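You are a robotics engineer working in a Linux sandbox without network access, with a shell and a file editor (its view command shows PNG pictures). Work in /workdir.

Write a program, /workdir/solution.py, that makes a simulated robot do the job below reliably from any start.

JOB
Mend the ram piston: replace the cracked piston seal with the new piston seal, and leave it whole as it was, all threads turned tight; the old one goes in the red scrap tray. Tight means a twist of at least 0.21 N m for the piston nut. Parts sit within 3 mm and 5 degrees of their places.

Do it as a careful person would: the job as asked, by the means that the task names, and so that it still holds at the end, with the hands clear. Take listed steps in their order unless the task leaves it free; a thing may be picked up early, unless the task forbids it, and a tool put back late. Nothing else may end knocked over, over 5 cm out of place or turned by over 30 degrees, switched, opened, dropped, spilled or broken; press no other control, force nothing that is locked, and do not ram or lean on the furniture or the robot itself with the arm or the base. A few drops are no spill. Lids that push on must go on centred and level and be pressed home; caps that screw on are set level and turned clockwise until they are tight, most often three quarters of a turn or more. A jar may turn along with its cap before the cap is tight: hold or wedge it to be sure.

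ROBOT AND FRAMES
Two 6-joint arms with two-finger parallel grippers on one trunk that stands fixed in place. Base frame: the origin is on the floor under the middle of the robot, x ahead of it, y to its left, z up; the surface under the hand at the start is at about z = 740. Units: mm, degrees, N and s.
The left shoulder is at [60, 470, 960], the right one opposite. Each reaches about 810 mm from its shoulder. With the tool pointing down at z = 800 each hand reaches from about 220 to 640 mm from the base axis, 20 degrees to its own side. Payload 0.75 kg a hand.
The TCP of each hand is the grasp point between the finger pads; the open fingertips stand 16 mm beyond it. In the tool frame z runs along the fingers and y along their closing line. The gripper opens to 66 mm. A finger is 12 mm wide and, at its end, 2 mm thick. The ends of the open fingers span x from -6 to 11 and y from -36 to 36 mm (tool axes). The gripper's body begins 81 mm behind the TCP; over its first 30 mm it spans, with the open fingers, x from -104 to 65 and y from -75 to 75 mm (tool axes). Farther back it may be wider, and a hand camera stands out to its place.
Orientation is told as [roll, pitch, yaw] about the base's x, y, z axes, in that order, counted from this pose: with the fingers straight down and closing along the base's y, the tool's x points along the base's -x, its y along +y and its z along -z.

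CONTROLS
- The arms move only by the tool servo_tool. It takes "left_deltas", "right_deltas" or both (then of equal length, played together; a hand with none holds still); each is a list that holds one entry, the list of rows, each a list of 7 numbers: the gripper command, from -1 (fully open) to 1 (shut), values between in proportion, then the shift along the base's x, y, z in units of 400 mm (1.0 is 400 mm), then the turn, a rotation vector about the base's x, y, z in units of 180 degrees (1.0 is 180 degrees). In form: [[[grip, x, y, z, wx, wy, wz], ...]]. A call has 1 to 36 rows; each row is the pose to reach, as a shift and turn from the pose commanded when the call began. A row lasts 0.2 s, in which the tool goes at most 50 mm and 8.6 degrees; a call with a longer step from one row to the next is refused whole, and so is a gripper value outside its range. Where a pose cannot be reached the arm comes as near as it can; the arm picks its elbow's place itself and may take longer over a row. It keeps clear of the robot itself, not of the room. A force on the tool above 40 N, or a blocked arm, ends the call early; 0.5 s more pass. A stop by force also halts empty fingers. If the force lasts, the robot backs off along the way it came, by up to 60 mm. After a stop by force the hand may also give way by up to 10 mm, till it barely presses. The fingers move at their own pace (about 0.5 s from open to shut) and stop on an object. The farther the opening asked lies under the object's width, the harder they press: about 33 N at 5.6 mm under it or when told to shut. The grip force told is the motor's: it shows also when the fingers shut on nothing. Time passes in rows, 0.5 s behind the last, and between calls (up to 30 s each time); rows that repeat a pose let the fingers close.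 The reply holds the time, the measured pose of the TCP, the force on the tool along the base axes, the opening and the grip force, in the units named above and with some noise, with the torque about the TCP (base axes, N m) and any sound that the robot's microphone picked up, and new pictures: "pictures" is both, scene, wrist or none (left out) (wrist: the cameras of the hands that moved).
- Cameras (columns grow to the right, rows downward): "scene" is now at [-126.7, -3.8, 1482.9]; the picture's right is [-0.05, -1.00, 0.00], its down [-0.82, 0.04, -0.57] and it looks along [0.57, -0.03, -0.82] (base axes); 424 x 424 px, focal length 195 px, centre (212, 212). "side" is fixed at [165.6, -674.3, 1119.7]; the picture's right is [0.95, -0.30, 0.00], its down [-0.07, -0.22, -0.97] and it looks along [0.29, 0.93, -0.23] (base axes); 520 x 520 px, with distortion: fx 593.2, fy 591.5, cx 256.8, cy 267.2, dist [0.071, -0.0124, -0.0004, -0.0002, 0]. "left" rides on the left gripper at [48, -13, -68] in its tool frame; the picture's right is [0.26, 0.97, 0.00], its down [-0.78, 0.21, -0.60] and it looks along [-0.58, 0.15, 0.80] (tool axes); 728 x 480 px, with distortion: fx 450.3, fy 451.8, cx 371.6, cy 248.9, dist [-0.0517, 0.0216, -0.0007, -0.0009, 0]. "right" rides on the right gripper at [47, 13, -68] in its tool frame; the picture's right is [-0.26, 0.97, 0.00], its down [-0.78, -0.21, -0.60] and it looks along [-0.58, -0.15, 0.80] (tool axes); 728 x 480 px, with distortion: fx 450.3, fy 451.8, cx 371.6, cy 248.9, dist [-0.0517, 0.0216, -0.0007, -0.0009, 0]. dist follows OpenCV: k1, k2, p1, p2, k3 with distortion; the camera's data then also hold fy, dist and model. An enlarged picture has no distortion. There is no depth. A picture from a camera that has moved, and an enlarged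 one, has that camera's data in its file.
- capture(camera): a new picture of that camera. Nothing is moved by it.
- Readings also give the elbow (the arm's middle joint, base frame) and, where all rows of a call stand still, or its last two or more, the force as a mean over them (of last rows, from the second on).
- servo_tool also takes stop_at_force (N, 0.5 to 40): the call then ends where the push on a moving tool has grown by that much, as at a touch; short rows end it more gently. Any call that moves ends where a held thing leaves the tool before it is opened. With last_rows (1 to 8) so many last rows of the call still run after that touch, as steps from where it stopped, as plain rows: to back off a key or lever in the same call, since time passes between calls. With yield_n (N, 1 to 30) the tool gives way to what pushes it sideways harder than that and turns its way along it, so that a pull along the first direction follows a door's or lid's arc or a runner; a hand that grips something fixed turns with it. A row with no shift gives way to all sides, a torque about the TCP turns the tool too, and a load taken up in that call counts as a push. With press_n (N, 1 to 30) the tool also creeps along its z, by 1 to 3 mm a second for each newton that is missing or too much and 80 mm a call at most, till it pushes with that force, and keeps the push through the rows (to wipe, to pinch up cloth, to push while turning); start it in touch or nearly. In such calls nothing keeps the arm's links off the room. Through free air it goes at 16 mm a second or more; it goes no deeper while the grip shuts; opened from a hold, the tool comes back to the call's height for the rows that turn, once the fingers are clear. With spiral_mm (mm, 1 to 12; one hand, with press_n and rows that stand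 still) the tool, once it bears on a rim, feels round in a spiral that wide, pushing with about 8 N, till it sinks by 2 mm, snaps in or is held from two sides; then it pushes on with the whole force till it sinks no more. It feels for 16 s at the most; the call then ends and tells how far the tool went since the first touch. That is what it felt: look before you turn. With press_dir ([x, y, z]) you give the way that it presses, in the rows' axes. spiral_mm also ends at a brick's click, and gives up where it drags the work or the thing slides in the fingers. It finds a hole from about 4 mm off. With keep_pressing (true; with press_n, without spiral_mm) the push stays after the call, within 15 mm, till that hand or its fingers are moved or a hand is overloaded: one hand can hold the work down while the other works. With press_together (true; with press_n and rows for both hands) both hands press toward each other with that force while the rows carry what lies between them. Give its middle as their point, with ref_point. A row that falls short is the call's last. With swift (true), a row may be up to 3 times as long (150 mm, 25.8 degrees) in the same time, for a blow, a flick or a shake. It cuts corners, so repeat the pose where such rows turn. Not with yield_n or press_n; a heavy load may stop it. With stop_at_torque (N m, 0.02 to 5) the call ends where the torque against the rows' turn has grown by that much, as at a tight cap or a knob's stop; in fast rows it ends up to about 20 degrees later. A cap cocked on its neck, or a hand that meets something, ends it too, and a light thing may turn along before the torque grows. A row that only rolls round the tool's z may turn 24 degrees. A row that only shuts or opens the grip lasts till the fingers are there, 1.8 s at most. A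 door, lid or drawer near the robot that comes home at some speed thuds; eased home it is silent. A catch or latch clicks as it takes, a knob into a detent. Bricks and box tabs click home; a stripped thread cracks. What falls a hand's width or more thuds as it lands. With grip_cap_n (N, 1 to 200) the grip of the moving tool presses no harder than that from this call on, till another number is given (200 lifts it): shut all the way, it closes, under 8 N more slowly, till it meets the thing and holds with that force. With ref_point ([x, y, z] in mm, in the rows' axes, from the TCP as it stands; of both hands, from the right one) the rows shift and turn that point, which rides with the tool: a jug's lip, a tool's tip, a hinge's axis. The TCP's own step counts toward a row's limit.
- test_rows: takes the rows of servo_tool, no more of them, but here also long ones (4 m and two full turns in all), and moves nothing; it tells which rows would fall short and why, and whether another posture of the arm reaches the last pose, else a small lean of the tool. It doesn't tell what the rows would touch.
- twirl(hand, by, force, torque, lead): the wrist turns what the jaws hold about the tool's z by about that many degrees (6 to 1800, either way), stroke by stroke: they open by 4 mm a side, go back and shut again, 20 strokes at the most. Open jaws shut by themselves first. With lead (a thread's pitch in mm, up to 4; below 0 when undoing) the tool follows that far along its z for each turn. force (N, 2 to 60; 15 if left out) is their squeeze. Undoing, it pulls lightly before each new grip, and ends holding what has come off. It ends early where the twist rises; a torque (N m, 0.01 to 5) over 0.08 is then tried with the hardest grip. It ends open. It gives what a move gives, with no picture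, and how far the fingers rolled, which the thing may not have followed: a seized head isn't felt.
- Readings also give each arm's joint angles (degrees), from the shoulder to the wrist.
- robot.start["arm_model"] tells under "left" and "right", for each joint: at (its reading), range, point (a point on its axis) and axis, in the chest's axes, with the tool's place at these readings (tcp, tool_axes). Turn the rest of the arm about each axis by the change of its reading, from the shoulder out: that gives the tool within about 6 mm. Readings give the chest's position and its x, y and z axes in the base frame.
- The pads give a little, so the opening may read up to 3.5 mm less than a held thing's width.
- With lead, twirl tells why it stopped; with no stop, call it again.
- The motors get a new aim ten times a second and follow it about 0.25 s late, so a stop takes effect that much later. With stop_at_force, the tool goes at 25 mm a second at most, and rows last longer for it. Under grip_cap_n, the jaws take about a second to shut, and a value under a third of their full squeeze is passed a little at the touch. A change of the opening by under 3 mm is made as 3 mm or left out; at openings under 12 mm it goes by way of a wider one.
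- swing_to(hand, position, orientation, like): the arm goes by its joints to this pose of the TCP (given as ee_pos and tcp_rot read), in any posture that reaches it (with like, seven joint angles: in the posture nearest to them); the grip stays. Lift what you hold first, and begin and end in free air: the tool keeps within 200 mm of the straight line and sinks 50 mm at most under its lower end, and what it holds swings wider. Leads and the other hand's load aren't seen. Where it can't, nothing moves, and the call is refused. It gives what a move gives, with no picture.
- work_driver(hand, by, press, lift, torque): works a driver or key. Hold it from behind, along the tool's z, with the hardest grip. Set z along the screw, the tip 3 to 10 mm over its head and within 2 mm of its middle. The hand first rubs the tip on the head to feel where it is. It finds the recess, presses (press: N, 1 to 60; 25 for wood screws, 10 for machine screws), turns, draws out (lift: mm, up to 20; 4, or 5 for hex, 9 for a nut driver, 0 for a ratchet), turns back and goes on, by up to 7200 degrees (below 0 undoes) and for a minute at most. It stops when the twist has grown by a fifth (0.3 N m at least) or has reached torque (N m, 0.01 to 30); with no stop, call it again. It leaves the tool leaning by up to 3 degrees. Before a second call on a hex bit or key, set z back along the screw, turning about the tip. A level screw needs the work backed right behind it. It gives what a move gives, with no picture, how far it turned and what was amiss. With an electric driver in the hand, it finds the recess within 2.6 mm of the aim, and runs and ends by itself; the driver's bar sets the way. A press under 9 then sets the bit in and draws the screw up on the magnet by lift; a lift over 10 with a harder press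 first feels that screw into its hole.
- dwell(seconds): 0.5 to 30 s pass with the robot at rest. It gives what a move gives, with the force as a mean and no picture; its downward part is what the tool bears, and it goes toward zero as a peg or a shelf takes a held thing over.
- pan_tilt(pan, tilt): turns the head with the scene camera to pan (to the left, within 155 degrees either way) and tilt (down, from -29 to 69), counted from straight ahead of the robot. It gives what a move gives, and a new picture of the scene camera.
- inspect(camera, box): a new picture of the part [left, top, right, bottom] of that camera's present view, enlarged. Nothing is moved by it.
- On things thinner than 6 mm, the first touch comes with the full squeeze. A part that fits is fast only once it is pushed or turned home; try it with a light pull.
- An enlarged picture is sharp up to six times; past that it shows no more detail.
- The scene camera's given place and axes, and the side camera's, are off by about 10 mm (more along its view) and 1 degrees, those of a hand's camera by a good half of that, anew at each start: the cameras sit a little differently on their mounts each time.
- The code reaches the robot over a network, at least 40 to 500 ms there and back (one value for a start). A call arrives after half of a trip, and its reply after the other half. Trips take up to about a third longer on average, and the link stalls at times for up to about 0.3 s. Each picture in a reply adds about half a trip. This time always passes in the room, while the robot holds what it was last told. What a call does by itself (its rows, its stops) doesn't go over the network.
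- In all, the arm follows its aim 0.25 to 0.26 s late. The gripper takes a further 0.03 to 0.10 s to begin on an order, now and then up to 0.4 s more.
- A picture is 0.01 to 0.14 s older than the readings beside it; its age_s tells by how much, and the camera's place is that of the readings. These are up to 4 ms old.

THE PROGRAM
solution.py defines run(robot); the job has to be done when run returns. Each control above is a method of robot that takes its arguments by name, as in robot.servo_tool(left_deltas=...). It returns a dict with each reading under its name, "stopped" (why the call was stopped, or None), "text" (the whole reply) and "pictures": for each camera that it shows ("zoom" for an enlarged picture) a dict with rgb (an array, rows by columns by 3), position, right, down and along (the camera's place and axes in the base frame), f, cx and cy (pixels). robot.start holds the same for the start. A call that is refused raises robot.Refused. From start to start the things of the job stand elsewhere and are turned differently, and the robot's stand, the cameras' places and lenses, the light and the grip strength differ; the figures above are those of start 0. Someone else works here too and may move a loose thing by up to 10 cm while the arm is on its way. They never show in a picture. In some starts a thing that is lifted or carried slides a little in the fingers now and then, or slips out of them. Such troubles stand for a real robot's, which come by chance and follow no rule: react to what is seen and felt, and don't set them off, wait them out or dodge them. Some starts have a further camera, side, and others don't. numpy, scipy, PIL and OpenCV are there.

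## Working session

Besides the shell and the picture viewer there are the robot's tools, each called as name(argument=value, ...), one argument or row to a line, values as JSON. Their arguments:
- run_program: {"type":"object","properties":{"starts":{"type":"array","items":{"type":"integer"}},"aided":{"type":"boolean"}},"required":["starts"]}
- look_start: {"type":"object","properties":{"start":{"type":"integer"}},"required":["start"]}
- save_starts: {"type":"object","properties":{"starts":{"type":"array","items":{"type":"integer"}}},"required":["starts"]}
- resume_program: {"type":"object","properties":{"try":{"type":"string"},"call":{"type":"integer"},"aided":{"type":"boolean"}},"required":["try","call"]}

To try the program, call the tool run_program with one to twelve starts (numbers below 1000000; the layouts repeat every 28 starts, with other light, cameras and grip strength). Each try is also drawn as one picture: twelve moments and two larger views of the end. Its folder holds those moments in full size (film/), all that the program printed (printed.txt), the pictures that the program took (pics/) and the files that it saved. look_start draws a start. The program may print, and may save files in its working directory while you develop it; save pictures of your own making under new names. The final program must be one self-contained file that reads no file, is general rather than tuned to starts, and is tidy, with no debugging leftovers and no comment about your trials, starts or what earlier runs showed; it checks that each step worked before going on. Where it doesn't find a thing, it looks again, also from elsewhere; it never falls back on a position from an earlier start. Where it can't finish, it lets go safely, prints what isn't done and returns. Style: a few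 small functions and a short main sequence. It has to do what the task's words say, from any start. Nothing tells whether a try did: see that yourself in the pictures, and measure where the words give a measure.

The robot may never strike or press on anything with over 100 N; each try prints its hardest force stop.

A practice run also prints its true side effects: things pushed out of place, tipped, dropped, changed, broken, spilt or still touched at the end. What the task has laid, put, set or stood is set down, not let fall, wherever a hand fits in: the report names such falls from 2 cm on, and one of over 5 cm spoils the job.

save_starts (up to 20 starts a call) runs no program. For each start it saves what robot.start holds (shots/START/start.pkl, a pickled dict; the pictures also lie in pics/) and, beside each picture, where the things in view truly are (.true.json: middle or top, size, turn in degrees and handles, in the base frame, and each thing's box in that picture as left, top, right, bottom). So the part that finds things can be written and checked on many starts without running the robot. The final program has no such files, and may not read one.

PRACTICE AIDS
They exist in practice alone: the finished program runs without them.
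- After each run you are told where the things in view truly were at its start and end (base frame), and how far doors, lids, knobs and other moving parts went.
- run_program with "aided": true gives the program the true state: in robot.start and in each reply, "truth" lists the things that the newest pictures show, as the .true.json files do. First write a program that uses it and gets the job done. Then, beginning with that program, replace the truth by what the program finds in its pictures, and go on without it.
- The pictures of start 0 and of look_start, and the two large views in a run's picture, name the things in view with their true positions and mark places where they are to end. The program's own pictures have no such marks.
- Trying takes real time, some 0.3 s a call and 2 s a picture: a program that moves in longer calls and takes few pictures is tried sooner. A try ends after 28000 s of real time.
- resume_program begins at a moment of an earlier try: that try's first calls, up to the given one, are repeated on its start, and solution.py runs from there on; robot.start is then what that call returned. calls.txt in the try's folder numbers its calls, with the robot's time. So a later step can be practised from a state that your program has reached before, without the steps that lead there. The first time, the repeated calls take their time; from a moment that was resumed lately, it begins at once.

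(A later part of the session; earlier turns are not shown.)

```bash
cd /workdir && for s in 200 201 202 203 204 205 206 207 208 209 210 211; do echo "== $s"; grep -v '^$' runs/035_start$s/printed.txt | grep -E 'trying again|Stopped|Not done|not clear|thud' | sed -E 's/\(the readings.*one//; s/stopped in row . //; s/; the commanded pose is now the measured one//' | cut -c1-130 | uniq -c | tail -12; done
```

```text
== 200
      1 new seal: it sat askew in the fingers; trying again
== 201
      1    !! #84 (left hand): the held thing left the tool ['heard: thud']
      1 piston nut: (left hand): the held thing left the tool; trying again
      1 cracked seal: (right hand): the force on the tool passed its limit at 41 N ; trying again
      1 cracked seal: (right hand): the force on the tool passed its limit at 40 N ; trying again
      1 cracked seal: (right hand): the force on the tool passed its limit at 42 N ; trying again
      1 cracked seal: the pose is out of reach; trying again
      1 piston body: (left hand): the force on the tool passed its limit at 40 N ; trying again
      2 piston body: row 1 steps farther than a row can; nothing moved; trying again
      1 cracked seal: row 1 steps farther than a row can; nothing moved; trying again
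      3 cracked seal: the pose is out of reach; trying again
      1 Stopped: the cracked seal could not be moved. Not done: scrap old seal, build up, tighten nut
      1 The left hand is not clear: row 1 steps farther than a row can; nothing moved
== 202
      1 piston nut: stopped in row 10 (left hand): the held thing left the tool; trying again
      1 new seal: it sat askew in the fingers; trying again
== 203
      1 back-up ring: it did not slide down; trying again
      1 back-up ring: it sat askew in the fingers; trying again
== 204
== 205
      1    !! #123 (left hand): the held thing left the tool ['heard: thud']
      1 end plate: (left hand): the held thing left the tool; trying again
      1 end plate: stopped in row 11 (left hand): the force on the tool passed its limit at 44 N ; trying again
      1 end plate: stopped in row 11 (left hand): the force on the tool passed its limit at 42 N ; trying again
      1 end plate: the jaws missed it; trying again
      1 end plate: stopped in row 11 (left hand): the force on the tool passed its limit at 42 N ; trying again
      2 end plate: the jaws missed it; trying again
      1 Stopped: the end plate was not found. Not done: take apart, scrap old seal, build up, tighten nut
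== 206
== 207
      1 new seal: it sat askew in the fingers; trying again
== 208
== 209
== 210
      1 cracked seal: (left hand): the force on the tool passed its limit at 40 N ; trying again
      1 piston body: row 1 steps farther than a row can; nothing moved; trying again
      1 piston body: the pose is out of reach; trying again
      1 cracked seal: (left hand): the force on the tool passed its limit at 56 N ; trying again
      1 piston body: (left hand): the held thing left the tool; trying again
      1 piston body: (left hand): the force on the tool passed its limit at 40 N ; trying again
      1 piston body: (left hand): the force on the tool passed its limit at 54 N ; trying again
      1 piston body: stopped in row 11 (left hand): the force on the tool passed its limit at 50 N ; trying again
      1 piston body: (left hand): the force on the tool passed its limit at 40 N ; trying again
      3 piston body: row 1 steps farther than a row can; nothing moved; trying again
      1 Stopped: the piston body could not be moved. Not done: build up, tighten nut
      1 The left hand is not clear: row 1 steps farther than a row can; nothing moved
== 211
      1 new seal: it sat askew in the fingers; trying again
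```

```bash
cd /workdir && grep -v '^$' runs/035_start201/printed.txt | sed -n '/draw_seal/,$p' | sed -E 's/\(the readings.*one//' | grep -v KEEP | cut -c1-175 | head -42
```

```text
>> #240 t 394 draw_seal 
    #243 l settle(1) miss [-0.7 -1.5  0.8 -0.   0.  -0. ] [314.1 108.4 788.4] [-35.1 -35.2 -84.9] F [-1.1, 0.5, -0.7] Tz 0.01 w 65.9
    #244 search [333.4  18.1 743.7] 0.61
    #244 fit piston body on table q 0.77 [334.1  20.4 743.7] [-0.6 -1.3  0.1] moved [20.7  2.2  3. ] tilt 1.4
    #245 l settle(1) miss [-0.4 -1.8  2.3 -0.2 -0.2 -0.5] [333.5  61.5 771.1] [-34.9 -34.9 -84.4] F [0.3, 1.1, -1.1] Tz -0.02 w 65.9
    #246 search [331.1  20.8 744.4] 0.55
    #246 fit piston body on table q 0.84 [329.8  19.7 743.5] [ 0.3  0.3 -0.8] moved [-3.3 -1.1  1.2] tilt 0.4
    #248 l settle(2) miss [ 0.5 -1.3  0.9 -0.2 -0.2  0.3] [329.4  35.7 765.5] [-35.2 -34.8 -85.2] F [-1.4, 2.0, -0.1] Tz -0.08 w 65.9
    #249 search [329.9  19.6 744.7] 0.49
    #249 fit piston body on table q 0.76 [328.4  19.7 744.3] [ 0.  -0.1 -0.8] moved [-1.5  0.1  0.6] tilt 0.1
    #252 l settle(3) miss [ 0.3  0.2  0.4 -0.1  0.1  0.1] [328.1  28.3 764.4] [-35.1 -35.2 -85.1] F [-0.8, 1.3, 0.3] Tz 0.0 w 65.9
    #253 l jaws(1) 0.0 [328.2  28.2 764.4] [-35.1 -35.2 -85.1] F [-1.5, 1.6, 0.1] Tz 0.03 w 47.4
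    #264 l push(11) -10.0 -> 8.3 [331.   24.  762.7] [-35.2 -36.  -85.2] F [0.0, -1.6, 23.7] Tz -0.02 w 47.4
    #266 r settle(1) miss [-1.1  0.  -0.7  0.1  0.1  0.4] [314.5 -70.1 816.1] [ 41.1 -41.4  82.6] F [0.2, -0.4, -0.5] Tz 0.07 w 65.9
    #267 search [331.4  18.1 749.7] 0.45
    #267 fit piston body on table q 0.63 [329.4  20.1 749. ] [1.3 3.6 0.3] moved [16.   2.   8.3] tilt 3.8
    #269 r settle(2) miss [ 0.7 -1.6 -0.8 -0.3  0.1 -0.2] [333.  -17.9 806. ] [ 41.7 -41.6  83.1] F [-2.5, -2.2, -0.4] Tz -0.02 w 65.9
    #270 search [329.7  18.6 749.1] 0.37
    #270 fit piston body on table q 0.65 [328.8  21.2 748.6] [ 1.2  0.4 -0.3] moved [-4.9  2.5  0.6] tilt 1.2
    #278 r settle(8) miss [-2.   1.4  1.2  0.1 -0.2  0.5] [331.2   4.4 795.4] [ 41.2 -41.3  82.4] F [-3.9, -14.7, 4.6] Tz -0.42 w 65.1
    #279 search [329.2  20.  748.8] 0.39
    #279 fit piston body on table q 0.61 [328.1  19.8 748.7] [-0.6 -0.4 -0.6] moved [-1.1 -0.2  0.9] tilt 0.7
   !! #281 stopped in row 3 (right hand): the force on the tool passed its limit at 41 N  []
>> #281 t 462 recover cracked seal
    #284 l jaws(1) 66.0 [345.   10.1 788.2] [-37.2 -39.4 -82.2] F [0.3, 1.2, -3.5] Tz 0.02 w 65.9
    #288 l settle(2) miss [ 0.8 -1.4  0.1  0.1 -0.1  0.1] [ 399.2  331.4 1019.9] [-0.1  0.1 -0.1] F [1.3, -1.2, 0.8] Tz 0.01 w 65.9
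cracked seal: stopped in row 3 (right hand): the force on the tool passed its limit at 41 N ; trying again
>> #289 t 481 recover cracked seal
    #291 r settle(1) miss [-1.6  0.1 -1.1 -0.2  0.1  0.1] [ 401.6 -270.1 1021.1] [ 0.2 -0.1 -0.1] F [0.4, 0.5, 0.5] Tz -0.03 w 65.9
>> #291 t 485 look_for_seal cracked seal
    #294 l settle(2) miss [ 2.4  0.8 -2.1  0.1 -0.1 -0.3] [296.   17.3 857.8] [-0.1  0.1  0.3] F [2.6, -4.6, -0.2] Tz 0.03 w 65.9
    #295 fit piston body on table q 0.76 [333.9   4.3 740. ] [0.6 0.9 0.1] moved [ 20.4 -13.8  -0.7] tilt 1.0
    #295 fit piston body on table q 0.60 [333.1   4.1 740.6] [0.4 1.1 1. ] moved [ 19.7 -14.   -0.1] tilt 1.2
    #295 fit piston body on table q 0.60 [333.8   4.6 740.1] [0.9 0.9 1.2] moved [ 20.3 -13.5  -0.6] tilt 1.2
    #295 fit piston body on table q 0.56 [333.3   4.2 740.6] [0.5 1.  0.5] moved [ 19.9 -13.9  -0.1] tilt 1.1
    #295 fit piston body on table q 0.00 [313.4  18.1 740.7] [0.  0.  0.9] moved [0. 0. 0.] tilt 0.0
    #295 fit piston body on table q 0.62 [333.6   4.3 740.2] [0.5 0.9 0.5] moved [ 20.2 -13.8  -0.5] tilt 1.1
    #295 fit piston body on table q 0.54 [332.9   4.4 744.1] [ 0.7 -0.5  0.6] moved [ 19.5 -13.8   3.4] tilt 0.8
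    #295 fit piston body on table q 0.00 [313.4  18.1 740.7] [0.  0.  0.9] moved [0. 0. 0.] tilt 0.0
    #295 fit piston body on table q 0.49 [333.    4.3 743.4] [ 0.6 -0.2  0.5] moved [ 19.6 -13.8   2.7] tilt 0.6
    #295 fit piston body on table q 0.00 [313.4  18.1 740.7] [0.  0.  0.9] moved [0. 0. 0.] tilt 0.0
    #295 fit piston body on table q 0.51 [332.8   4.4 745.1] [ 0.7 -0.8  1.1] moved [ 19.3 -13.7   4.4] tilt 1.1
```

```bash
cd /workdir; ls; wc -l src/*.py; ls runs | tail -30
```

```text
__pycache__
an1.py
an2.py
an3.py
an4.py
build.sh
cal1.pkl
cal1.py
cal2.pkl
cal2.py
cal3.py
calls.py
dev
e1.py
e2.py
e3.py
e4.py
ed.py
m1.py
m2.py
m3.py
m4.py
mk.sh
mkinj.sh
mm.py
mont.py
off.py
pics
plan.py
runs
shots
solution.py
src
src_028
src_030
src_031
src_032
src_034
start0
t.png
t_like.py
t_ly.py
t_mock.py
t_odd.py
t_odd2.py
t_oor.py
t_reg.py
t_seal.py
t_slab.py
t_slips.py
t_tilt.py
tab.py
util.py
  175 src/a_geo.py
  107 src/b_things.py
  126 src/c_vision.py
  268 src/d_hand.py
  241 src/e_bench.py
  457 src/f_job.py
 1374 total
032_start39
032_start41
032_start45
032_start49
032_start54
033_start0
034_start110
034_start118
034_start30
034_start31
034_start33
034_start34
034_start36
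034_start39
034_start41
034_start45
034_start49
034_start54
035_start200
035_start201
035_start202
035_start203
035_start204
035_start205
035_start206
035_start207
035_start208
035_start209
035_start210
035_start211
```

```bash
cd /workdir; cat src/a_geo.py src/b_things.py src/d_hand.py
```

```text
"""Replaces the cracked seal of the ram piston.

The left hand takes the stack off the rod and lays it out on the mat. It holds the piston down while the right hand
draws the seal off the hub and scraps it, then builds the stack up again with the new seal and tightens the nut.
Lengths are in mm, angles in degrees, and poses are 4 x 4 matrices in the base frame.
"""
import re
from functools import cached_property, lru_cache
from itertools import takewhile
from operator import itemgetter

import cv2
import numpy as np
from numpy.linalg import inv, norm
from scipy.spatial.transform import Rotation


class Mishap(Exception):
    """A move went wrong; the step can be tried again."""


class Unfinished(Exception):
    """A step of the job can't be done."""


# ---------------------------------------------------------------- geometry

DOWN = np.diag([-1.0, 1.0, -1.0])
ASKEW = 8


def turn(vector):
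    return Rotation.from_rotvec(vector, degrees=True).as_matrix()


def turn_of(R):
    return Rotation.from_matrix(R).as_rotvec(degrees=True)


def frame(R=np.eye(3), p=(0, 0, 0)):
    T = np.eye(4)
    T[:3, :3], T[:3, 3] = R, p
    return T


def shift(x=0.0, y=0.0, z=0.0):
    return frame(p=(x, y, z))


def spin(angle):
    return frame(turn([0, 0, angle]))


def twist(x):
    return frame(turn(x[3:]), x[:3])


def put(T, points):
    return np.asarray(points, float) @ T[:3, :3].T + T[:3, 3]


def unit(v):
    return v / (norm(v, axis=-1, keepdims=True) + 1e-9)


def heading(v):
    return np.degrees(np.arctan2(v[1], v[0]))


def upright(T):
    return shift(*T[:3, 3]) @ spin(heading(T[:3, 0]))


def tilt_of(T):
    return np.degrees(np.arccos(min(1.0, abs(T[2, 2]))))


def straightened(T):
    return T if tilt_of(T) > ASKEW else upright(T)


def difference(A, B):
    """The shift and the rotation vector that lead from pose A to pose B."""
    return np.r_[B[:3, 3] - A[:3, 3], turn_of(B[:3, :3] @ A[:3, :3].T)]


def between(A, B, share):
    way = difference(A, B) * share
    return frame(turn(way[3:]) @ A[:3, :3], A[:3, 3] + way[:3])


def grid(*axes):
    return np.stack(np.meshgrid(*axes, indexing='ij'), -1).reshape(-1, len(axes)).astype(float)


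def polygon(radius, sides=48):
    angles = np.arange(sides) * 2 * np.pi / sides
    return radius * np.c_[np.cos(angles), np.sin(angles)]


def rectangle(a, b):
    return np.array([[a, b], [-a, b], [-a, -b], [a, -b]], float)


def at_height(outline, z):
    return np.c_[outline, np.full(len(outline), z)]


# A solid is an upright prism: (outline, foot, top).

def corners(solids):
    return np.vstack([at_height(outline, z) for outline, *ends in solids for z in ends])


def moved(solids, T):
    """The solids at a pose, or one that encloses them where the pose is askew."""
    if solids and tilt_of(T) > ASKEW:
        points = put(T, corners(solids))
        return [(cv2.convexHull(points[:, :2].round(1).astype(np.float32))[:, 0], points[:, 2].min(), points[:, 2].max())]
    return [(outline @ T[:2, :2].T + T[:2, 3], foot + T[2, 3], top + T[2, 3]) for outline, foot, top in solids]


def depths(points, solid):
    """How far the points lie under each face of a solid."""
    outline, foot, top = solid
    sides = unit((np.roll(outline, -1, 0) - outline)[:, ::-1] * [1, -1])
    return np.c_[(sides * outline).sum(1) - points[:, :2] @ sides.T, top - points[:, 2], points[:, 2] - foot]


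def gap(points, solids):
    return min(-depths(points, solid).min(1).max() for solid in solids)


def hidden(points, eye, solids):
    """Which points lie behind one of the solids, seen from the eye."""
    result = np.zeros(len(points), bool)
    for solid in solids:
        depth = depths(points, solid) - 0.15
        rate = depth - depths(eye[None], solid) + 0.15 + 1e-9
        enter = np.where(rate < 0, depth / rate, 0).max(1).clip(0)
        result |= enter < np.where(rate > 0, depth / rate, 1).min(1).clip(None, 1)
    return result


# An array of edges has a row for each point: the point, then its tangent.

def rim(outline, z):
    if len(outline) > 6:
        return np.c_[at_height(outline, z), at_height(unit(outline[:, ::-1] * [-1, 1]), 0)]
    sides, shares = np.roll(outline, -1, 0) - outline, np.linspace(0.08, 0.92, 24 if len(outline) == 4 else 7)
    points = (outline[:, None] + shares[:, None] * sides[:, None]).reshape(-1, 2)
    return np.c_[at_height(points, z), at_height(np.repeat(unit(sides), len(shares), 0), 0)]


def facing(edges, eye):
    return ((eye[:2] - edges[:, :2]) * edges[:, 4:2:-1] * [1, -1]).sum(1) > 0


def outline_edges(solid, eye):
    """The edges of a solid that stand out when it is seen from the eye."""
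    outline, foot, top = solid
    upper, lower = rim(outline, top), rim(outline, foot)
    bearing = outline @ [-eye[1], eye[0]] / ((eye[:2] - outline) @ eye[:2])
    flanks = [[*outline[i], z, 0, 0, 1] for i in (bearing.argmin(), bearing.argmax())
              for z in np.arange(foot + 1.5, top - 1, 2.5)]
    return np.vstack([upper[(facing(upper, eye) != (eye[2] > top)) | (len(outline) <= 6)],
                      lower[facing(lower, eye) != (eye[2] < foot)], *flanks])


def bore_edges(radius, foot, top, eye):
    """The near edge of a bore's mouth, and what shows of its far end."""
    mouth, end = rim(polygon(radius), top), rim(polygon(radius), foot)
    sight = end[:, :2] + (eye[:2] - end[:, :2]) * (top - foot) / (eye[2] - foot)
    return np.r_[mouth[facing(mouth, eye)], end[norm(sight, axis=1) < radius - 0.2]]


# ---------------------------------------------------------------- the things of the job

# Tones are (brightness, red over green, blue over green) in log units, counted from the mat's.
MAT, RED, BLUE, ORANGE = (0, 0, 0), (-0.65, 2.55, 0.1), (-0.1, -0.6, 1.25), (-0.2, 1.4, -0.75)
BRASS, WHITE, STEEL = (-0.2, 0.5, -0.7), (0.55, 0.35, 0.25), (0.2, 0.3, 0.35)
GREY, BLACK = (-0.4, 0.4, 0.2), (-0.8, 0.3, 0.4)

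TABLE_HEIGHT = 740
ROD_TOP, HUB_TOP = 173.5, 142.5
ROD_BORE, HUB_BORE = 10.4, 17.35
NUT_HOME, NUT_TORQUE = 162.5, 0.5
ROBOT_STAND = (rectangle(172, 640), 0, 838)
NEAREST_GRIP, NEAREST_LIFT = 181, 215
LEAFLET_BEHIND = 125


class Thing:
    """A rigid thing whose place is told from the thing (or hand) that carries it.

    marks pairs tones with the points that show them. seat is the height of its foot on the ram, and tip the
    height of the fingertips over its foot when it is gripped, with the jaws that width apart.
    """

    def __init__(self, name, solids=(), marks=(), bore=0.0, seat=0.0, width=0.0, tip=3.5):
        self.name, self.solids, self.marks, self.bore = name, list(solids), list(marks), bore
        self.seat, self.width, self.tip = seat, width, tip
        self.entry = HUB_TOP if bore == HUB_BORE else ROD_TOP
        self.base, self.place, self.load = None, np.eye(4), []

    @property
    def pose(self):
        return self.base.pose @ self.place if self.base else self.place

    def height_over(self, other):
        return self.pose[2, 3] - other.pose[2, 3]

    def put_on(self, base, pose):
        if self.base:
            self.base.load.remove(self)
        base.load.append(self)
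        self.base, self.place = base, inv(base.pose) @ pose

    def shape(self, without=None):
        """Its solids, with those of all that it carries."""
        return self.solids + [solid for thing in self.load if thing is not without
                              for solid in moved(thing.shape(without), thing.place)]

    def resting(self, R):
        """The pose in which it rests on the origin when it is turned by R."""
        points = corners(self.solids) @ R.T
        return frame(R, -np.r_[points[:, :2].mean(0), points[:, 2].min()])

    def edges(self, pose):
        """A function that gives the edges that are seen from an eye point, when it stands about at this pose."""
        solids, around = self.shape(), moved(self.base.shape(without=self), self.base.pose)
        screens = [solid for solid in around if gap(pose[None, :3, 3], [solid]) < 130]

        def seen_from(eye):
            edges = np.vstack([outline_edges(solid, eye) for solid in solids])
            edges = edges[~hidden(edges[:, :3], eye, solids)]
            if self.bore and eye[2] > self.solids[-1][2] + 20:
                edges = np.r_[edges, bore_edges(self.bore, self.solids[0][1] + 0.3, self.solids[-1][2] - 0.3, eye)]
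            return edges[~hidden(put(pose, edges[:, :3]), put(pose, eye), screens)]

        return seen_from


def disc(radius, foot, top, sides=48):
    """A turned part as a solid, without its chamfers."""
    chamfer = 0.5 if sides > 6 else 0.2
    return polygon(radius, sides), foot + chamfer, top - chamfer


def circle(radius, z):
    return at_height(polygon(radius, 16), z)


def band(radius, z, half_angle=45):
    """Points on the side of a ring that is turned to the robot."""
    angles = np.radians(np.linspace(-half_angle, half_angle, 11))
    return at_height(-radius * np.c_[np.cos(angles), np.sin(angles)], z)


def ring(name, tone, radius, height, bore, seat, sides=48):
    face = radius * np.cos(np.pi / sides)
    marks = [(tone, circle((face + bore) / 2, height)), (MAT, circle(radius + height + 4, 0))]
    return Thing(name, [disc(radius, 0, height, sides)], marks, bore, seat, 2 * face)


def make_ram():
    solids = [(rectangle(52, 62), 0, 7.5), (rectangle(27.1, 38.1), 10.5, 43.3), disc(15, 43, 85), disc(10, 84, ROD_TOP)]
    marks = [(ORANGE, band(25, 101.5)), (ORANGE, band(25, 137.5)), (BRASS, circle(13, 176.5)), (MAT, band(95, 0))]
    return Thing('ram', solids, marks)


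def make_piston():
    """The piston body with the guide ring and the back-up ring that stay on it."""
    solids = [disc(24, 0, 12), disc(25, 12, 22), disc(24.5, 22, 29), disc(17, 28.5, 58)]
    marks = [(ORANGE, band(25, 17)), (WHITE, band(24.5, 25.5)), (STEEL, circle(13.5, 58)), (MAT, band(36, 0))]
    return Thing('piston body', solids, marks, ROD_BORE, seat=84.5, width=34, tip=44)


def make_tray():
    marks = [(RED, grid(range(-54, 55, 9), range(-68, 69, 8), [22]))]
    return Thing('scrap tray', [(rectangle(55, 70), 0, 35)], marks)


# ---------------------------------------------------------------- the arms

PAD_MIDDLE = 3.5


def block(*spans):
    return grid(*(np.linspace(low, high, int((high - low) / 18) + 2) for low, high in spans))


# Points on the gripper's body, in the tool frame: rail, motor, bracket and camera.
GRIPPER = np.vstack([block((-35, 30), (-75, 75), (-107, -68)), block((-30, 30), (-30, 30), (-230, -100)),
                     block((-104, -30), (-25, 25), (-170, -108)), block((42, 74), (-30, 30), (-110, -62))])
BARE = len(GRIPPER) + 36


def finger(side, width, lengths):
    """Points on the edges of one finger, at these lengths from its tip."""
    return np.array([[x + dx * up, side * (width / 2 + y + dy * up), 16 - up] for up in lengths
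                     for x, y, dx, dy in ((8.8, 0, 0.21, 0.1), (8.8, 2.5, 0.21, 0.41), (-0.9, 0, -0.36, 0.1))])


def finger_edges(width):
    """The outline of both fingers as their camera sees it: points, tangents and outward directions."""
    up, across = np.linspace(2, 50, 24)[:, None], np.linspace(0.15, 0.85, 8)[:, None]
    near, far = np.array([0.211, 0.41, -1]), np.array([-0.358, 0.099, -1])
    lines = [([8.76, 2.44, 16] + 0.7 * up * near, near, [1, 1, 0]), ([-0.91, 0, 16] + up * far, far, [-1, -1, 0]),
             ([-0.91, 0, 16] + across * [9.67, 0, 0], [1, 0, 0], [0, -1, 1])]
    one = np.vstack([np.c_[p + [0, width / 2, 0], np.tile(np.r_[t, o], (len(p), 1))] for p, t, o in lines])
    return np.r_[one, one * np.tile([1, -1, 1], 3)]


def grasp(yaw, lean, tip):
    """The tool's pose from the foot of a ring, with the fingertips on its diameter and that far above its foot.

    The fingers lean out of the vertical and point toward the heading yaw.
    """
    slope = frame(turn([0, -lean, 0]) @ DOWN)
    return spin(yaw) @ shift(z=tip + 5.3 * np.sin(np.radians(lean))) @ slope @ shift(-PAD_MIDDLE, 0, -16)


class Hand(Thing):
    """One arm. Its pose is that of the TCP, with the tilt error of the readings taken out."""

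    JOINTS = [0, 1, 3, 4, 5, 6]
    DEAD_BAND = np.array([0.16, 0.58, 0.18, 0.0, 0.02, 0.03])
    COMPLIANCE = np.array([0.29, 0.3, 0.2, 0.8, 0.5, 2.0])

    def __init__(self, robot, readings, side):
        super().__init__(side)
        self.robot, self.readings = robot, readings
        model, chest = robot.start['arm_model'][side], np.array(robot.start['chest position'])
        self.zero, self.limits = np.array(model['at'])[self.JOINTS], np.array(model['range'])[self.JOINTS]
        self.points, self.axes = np.array(model['point'])[self.JOINTS] + chest, unit(np.array(model['axis'])[self.JOINTS])
        self.tool = frame(turn(turn_of(np.array(model['tool_axes']).T)), model['tcp'] + chest)
        self.error, self.grip = np.eye(3), -1.0
        self.command = self.joints(frame(DOWN, self.value('ee_pos')))
        self.sag = self.command - self.angles()
        self.mount = inv(self.read_pose()) @ View(robot.start['pictures'][side]).pose

    def value(self, name):
        return self.readings[f'{self.name}_{name}']

    def angles(self):
        return np.array(self.value('joint angles'))[self.JOINTS]

    def read_pose(self):
        R = Rotation.from_euler('xyz', self.value('tcp_rot'), degrees=True).as_matrix()
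        return frame(R @ DOWN, self.value('ee_pos'))

    def bearing(self, pose):
        return heading(pose[:3, 3] - self.points[1])

    def error_at(self, pose):
        """The rotation from the read to the true orientation; it turns along with the arm's plane."""
        plane = turn([0, 0, self.bearing(pose)])
        return plane @ self.error @ plane.T

    @property
    def pose(self):
        T = self.read_pose()
        return frame(self.error_at(T) @ T[:3, :3], T[:3, 3])

    def level(self, seen):
        """Corrects the tilt error by the seen pose of an upright thing, and returns that thing's true pose."""
        before, across = self.pose, np.cross(seen[:3, 2], [0, 0, 1])
        plane = turn([0, 0, self.bearing(before)])
        self.error = plane.T @ turn(unit(across) * tilt_of(seen)) @ plane @ self.error
        return self.pose @ inv(before) @ seen

    def forward(self, q):
        """The pose that these joint angles read as, and its Jacobian."""
        T, axes = np.eye(4), []
        for R, axis, point in zip(turn(self.axes * (q - self.zero)[:, None]), self.axes, self.points):
            axes.append((T[:3, :3] @ axis, put(T, point)))
            T = T @ frame(R, point - R @ point)
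        T = T @ self.tool
        axis, point = np.array(axes).transpose(1, 0, 2)
        return T, np.c_[np.radians(np.cross(axis, T[:3, 3] - point)), axis].T

    def joints(self, target, q=None):
        q = self.angles() if q is None else q
        for _ in range(30):
            T, jacobian = self.forward(q)
            miss = difference(T, target)
            if np.abs(miss).max() < 0.005:
                break
            step = np.linalg.lstsq(jacobian, miss, rcond=1e-4)[0]
            q = q + step / max(1, np.abs(step).max() / 10)
        return q

    def reaches(self, target):
        """Whether the arm gets to a pose clear of its joints' ends and without straightening its wrist."""
        q, margin = self.joints(target), np.array([5, 2, 12, 5, 5, 5])
        inside = (q > self.limits[:, 0] + margin) & (q < self.limits[:, 1] - margin)
        return inside.all() and q[4] > 14 and norm(difference(self.forward(q)[0], target)) < 0.1

    def headroom(self, pose):
        """How far above a pose the arm still reaches."""
        return next((rise for rise in range(300, 0, -20) if self.reaches(shift(z=rise + 20) @ pose)), 0)

    def hull(self, width=66):
        """Points on the gripper and on what it holds, in the tool frame."""
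        fingers = [finger(side, width, (0, 10, 20, 35, 50, 65)) for side in (1, -1)]
        return np.vstack([GRIPPER, *fingers, *(put(part.place, corners(part.shape())[::4]) for part in self.load)])

    def holding_at(self, pose):
        """The hand's pose, facing ahead, that has the held part upright at the place of pose."""
        grip = inv(self.load[0].place)
        return shift(*pose[:3, 3]) @ spin(90 - heading(grip[:3, 1])) @ grip

    def setting_down(self):
        """The hand's pose that rests the held part on the origin, level enough to settle on its foot."""
        part = self.load[0]
        slant = tilt_of(part.place)
        grip = between(frame(DOWN), self.holding_at(np.eye(4)), np.clip(slant - 28, 0, 40 + part.tip / 2) / max(slant, 1))
        return part.resting((grip @ part.place)[:3, :3]) @ inv(part.place)

    def play(self, steps, **options):
        """Plays rows that are given as changes of the commanded joint angles."""
        start = self.forward(self.command)[0]
        rows = [[self.grip, *difference(start, self.forward(self.command + step)[0]) / np.repeat([400, 180], 3)]
                for step in steps]
        try:
            reply = self.robot.servo_tool(**{f'{self.name}_deltas': [np.array(rows).tolist()]}, **options)
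        except self.robot.Refused as refusal:
            raise Mishap(refusal) from refusal
        self.readings.update(reply)
        stop, shortfalls = reply['stopped'], re.findall(r'short by ([\d.]+) mm', reply['text'])
        self.command = self.angles() + self.sag if stop or shortfalls else self.command + steps[-1]
        if stop and ('stop_at_torque' not in options or 'left the tool' in stop):
            raise Mishap(stop)
        if any(float(shortfall) > 6 for shortfall in shortfalls):
            raise Mishap('the pose is out of reach')
        return reply

    def wait(self, rows=1, **options):
        return self.play([np.zeros(6)] * rows, **options)

    def move(self, target, pace=36, extra=0.0):
        """A straight move. Each joint is led by its dead band on the way and is relaxed at the end."""
        start, end = self.read_pose(), frame(self.error_at(target).T @ target[:3, :3], target[:3, 3])
        way = difference(start, end)
        n = int(np.clip(np.ceil(max(norm(way[:3]) / pace, norm(way[3:]) / 6)), 1, 33))
        path = [self.joints(start)]
        for share in np.arange(1, n + 1) / n:
            path.append(self.joints(between(start, end, share), path[-1]))
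        path = np.array(path) - path[0]
        path[:, 3:5] *= np.where(np.abs(path[:, 3:5]).max(0) < 0.4, 0.6, 1)
        path[1:] += extra
        led = path[1:] + self.DEAD_BAND * np.clip(np.diff(path, axis=0) * n ** 0.5 / 0.06, -1, 1)
        self.play([*led, led[-1], led[-1], path[-1]])

    def settle(self, target, tolerance=0.7, pace=12):
        """Moves until the readings are within the tolerance of the target, or the hand rests on something."""
        idle = max(self.value('ft_force')[2], 0)
        for _ in range(8):
            miss = difference(self.pose, target)
            if max(norm(miss[:2]), abs(miss[2]) * 0.7, norm(miss[3:])) < tolerance:
                break
            self.move(target, pace)
            if self.value('ft_force')[2] > idle + 12:
                return self.relax()
        self.sag = self.command - self.angles()

    def push(self, rise, limit, step=12, rock=0):
        """Moves up or down by rise, in steps, against a force up to the limit. Returns the way that is left.

        Where a step falls short, the command is reshaped so that the soft joints make a vertical force of it,
        and the last joint rocks by that many degrees to free a ring that has cocked.
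        """
        goal, idle, way, short = self.pose[2, 3] + rise, self.value('ft_force')[2], np.sign(rise), 0.0
        for _ in range(int(abs(rise) / step + limit)):
            left, spare = way * (goal - self.pose[2, 3]), limit - way * (idle - self.value('ft_force')[2])
            if left < 0.5 or spare < 0:
                break
            jacobian = self.forward(self.angles())[1]
            forcing, moving = self.COMPLIANCE * jacobian[2], np.linalg.solve(jacobian, np.eye(6)[2])
            target = shift(z=way * min(step, left + 1, max(spare / 1.5, 2))) @ self.pose
            self.move(target, max(2, step / 3), short * (forcing / (jacobian[2] @ forcing) - moving))
            if rock and way * (target[2, 3] - self.pose[2, 3]) > 1.5 and way * (goal - self.pose[2, 3]) > 5:
                self.play(np.outer([1, 1, -1, -1, 0], [0, 0, 0, 0, 0, rock]))
            short = target[2, 3] - self.pose[2, 3]
        return way * (goal - self.pose[2, 3])

    def feel_in(self, target, depth):
        """Sinks gently through a pose to this depth below it, circling where the load bears on a rim.

        The shoulder alone does the sinking, which keeps the hand from drifting sideways.
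        """
        now, jacobian = self.forward(self.angles())
        step, stalls = np.eye(6)[1] * -2 / jacobian[2, 1], -2
        self.settle(self.forward(self.angles() - 2.5 * step)[0] @ inv(now) @ target)
        self.play([np.sign(step) * self.DEAD_BAND] * 2)
        while stalls < 5 and self.pose[2, 3] > target[2, 3] - depth:
            before = self.pose[2, 3]
            circling = np.c_[np.zeros((8, 3)), polygon(0.35 * (stalls - 1), 8), [3, 3, -3, -3] * 2]
            self.play([step] * 2 if stalls < 2 else [*circling, np.zeros(6), np.zeros(6)])
            stalls = 0 if self.pose[2, 3] < before - 1.1 else stalls + 1

    def relax(self):
        """Takes back what the command lies beyond a touch."""
        self.play(np.outer([0.5, 1, 1], self.angles() + self.sag - self.command))

    def roll_room(self, way):
        """How far the last joint can still turn counter-clockwise (way 1) or clockwise, as seen from above."""
        return self.limits[5, 1] - 4 - way * np.sign(self.forward(self.command)[1][5, 5]) * self.command[5]

    def roll(self, angle, pace=18, **options):
        """Turns the last joint alone, counter-clockwise as seen from above. Tells whether it was stopped."""
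        calls = int(abs(angle) / 172) + 1
        n, change = int(abs(angle) / calls / pace) + 1, angle / calls * np.sign(self.forward(self.command)[1][5, 5])
        rows = np.outer(np.arange(1, n + 1) / n, [0, 0, 0, 0, 0, change])
        return any(self.play(rows, **options)['stopped'] for _ in range(calls))

    def unwind(self):
        self.roll((self.roll_room(1) - self.roll_room(-1)) / 2)

    def jaws(self, width):
        grip = float(np.clip(1 - width / 33, -1, 1))
        if grip != self.grip:
            self.grip = grip
            self.wait(3)

    def look(self):
        view = View(self.wait(pictures='wrist')['pictures'][self.name], self.pose @ self.mount)
        for side in (1, -1):
            view.cover(put(self.pose, finger(side, self.value('width'), (0, 20, 40, 55))))
        return view

    def find_mount(self):
        """Finds the camera's true place on the gripper from the fingers in its pictures."""
        sights = []
        for width in (46, 66):
            self.jaws(width)
            view, edges = self.look(), finger_edges(self.value('width'))
            view.pose, view.free[:] = np.eye(4), 1
            sights.append((view, lambda eye, edges=edges: edges[:, :6]))
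        tool, shifts = inv(self.mount), grid(range(-14, 15), range(-14, 15), range(-18, 19, 2))
        shade = cv2.GaussianBlur(view.tones[..., 0].clip(3.9, 4.7), (0, 0), 1)
        outer, inner = (view.sample(shade, view.project(put(tool, edges[:, :3] + k * edges[:, 6:]) + shifts[:, None]))
                        for k in (0.8, -0.8))
        best = shifts[((outer - inner) * (outer * inner > 0)).sum(1).argmax()]
        quality, tool = fit(sights, tool, [6, 6, 6, 0.5, 0.5, 0.5], shift(*best) @ tool)
        if quality > 0.5:
            self.mount = inv(tool)
        return quality > 0.5
```

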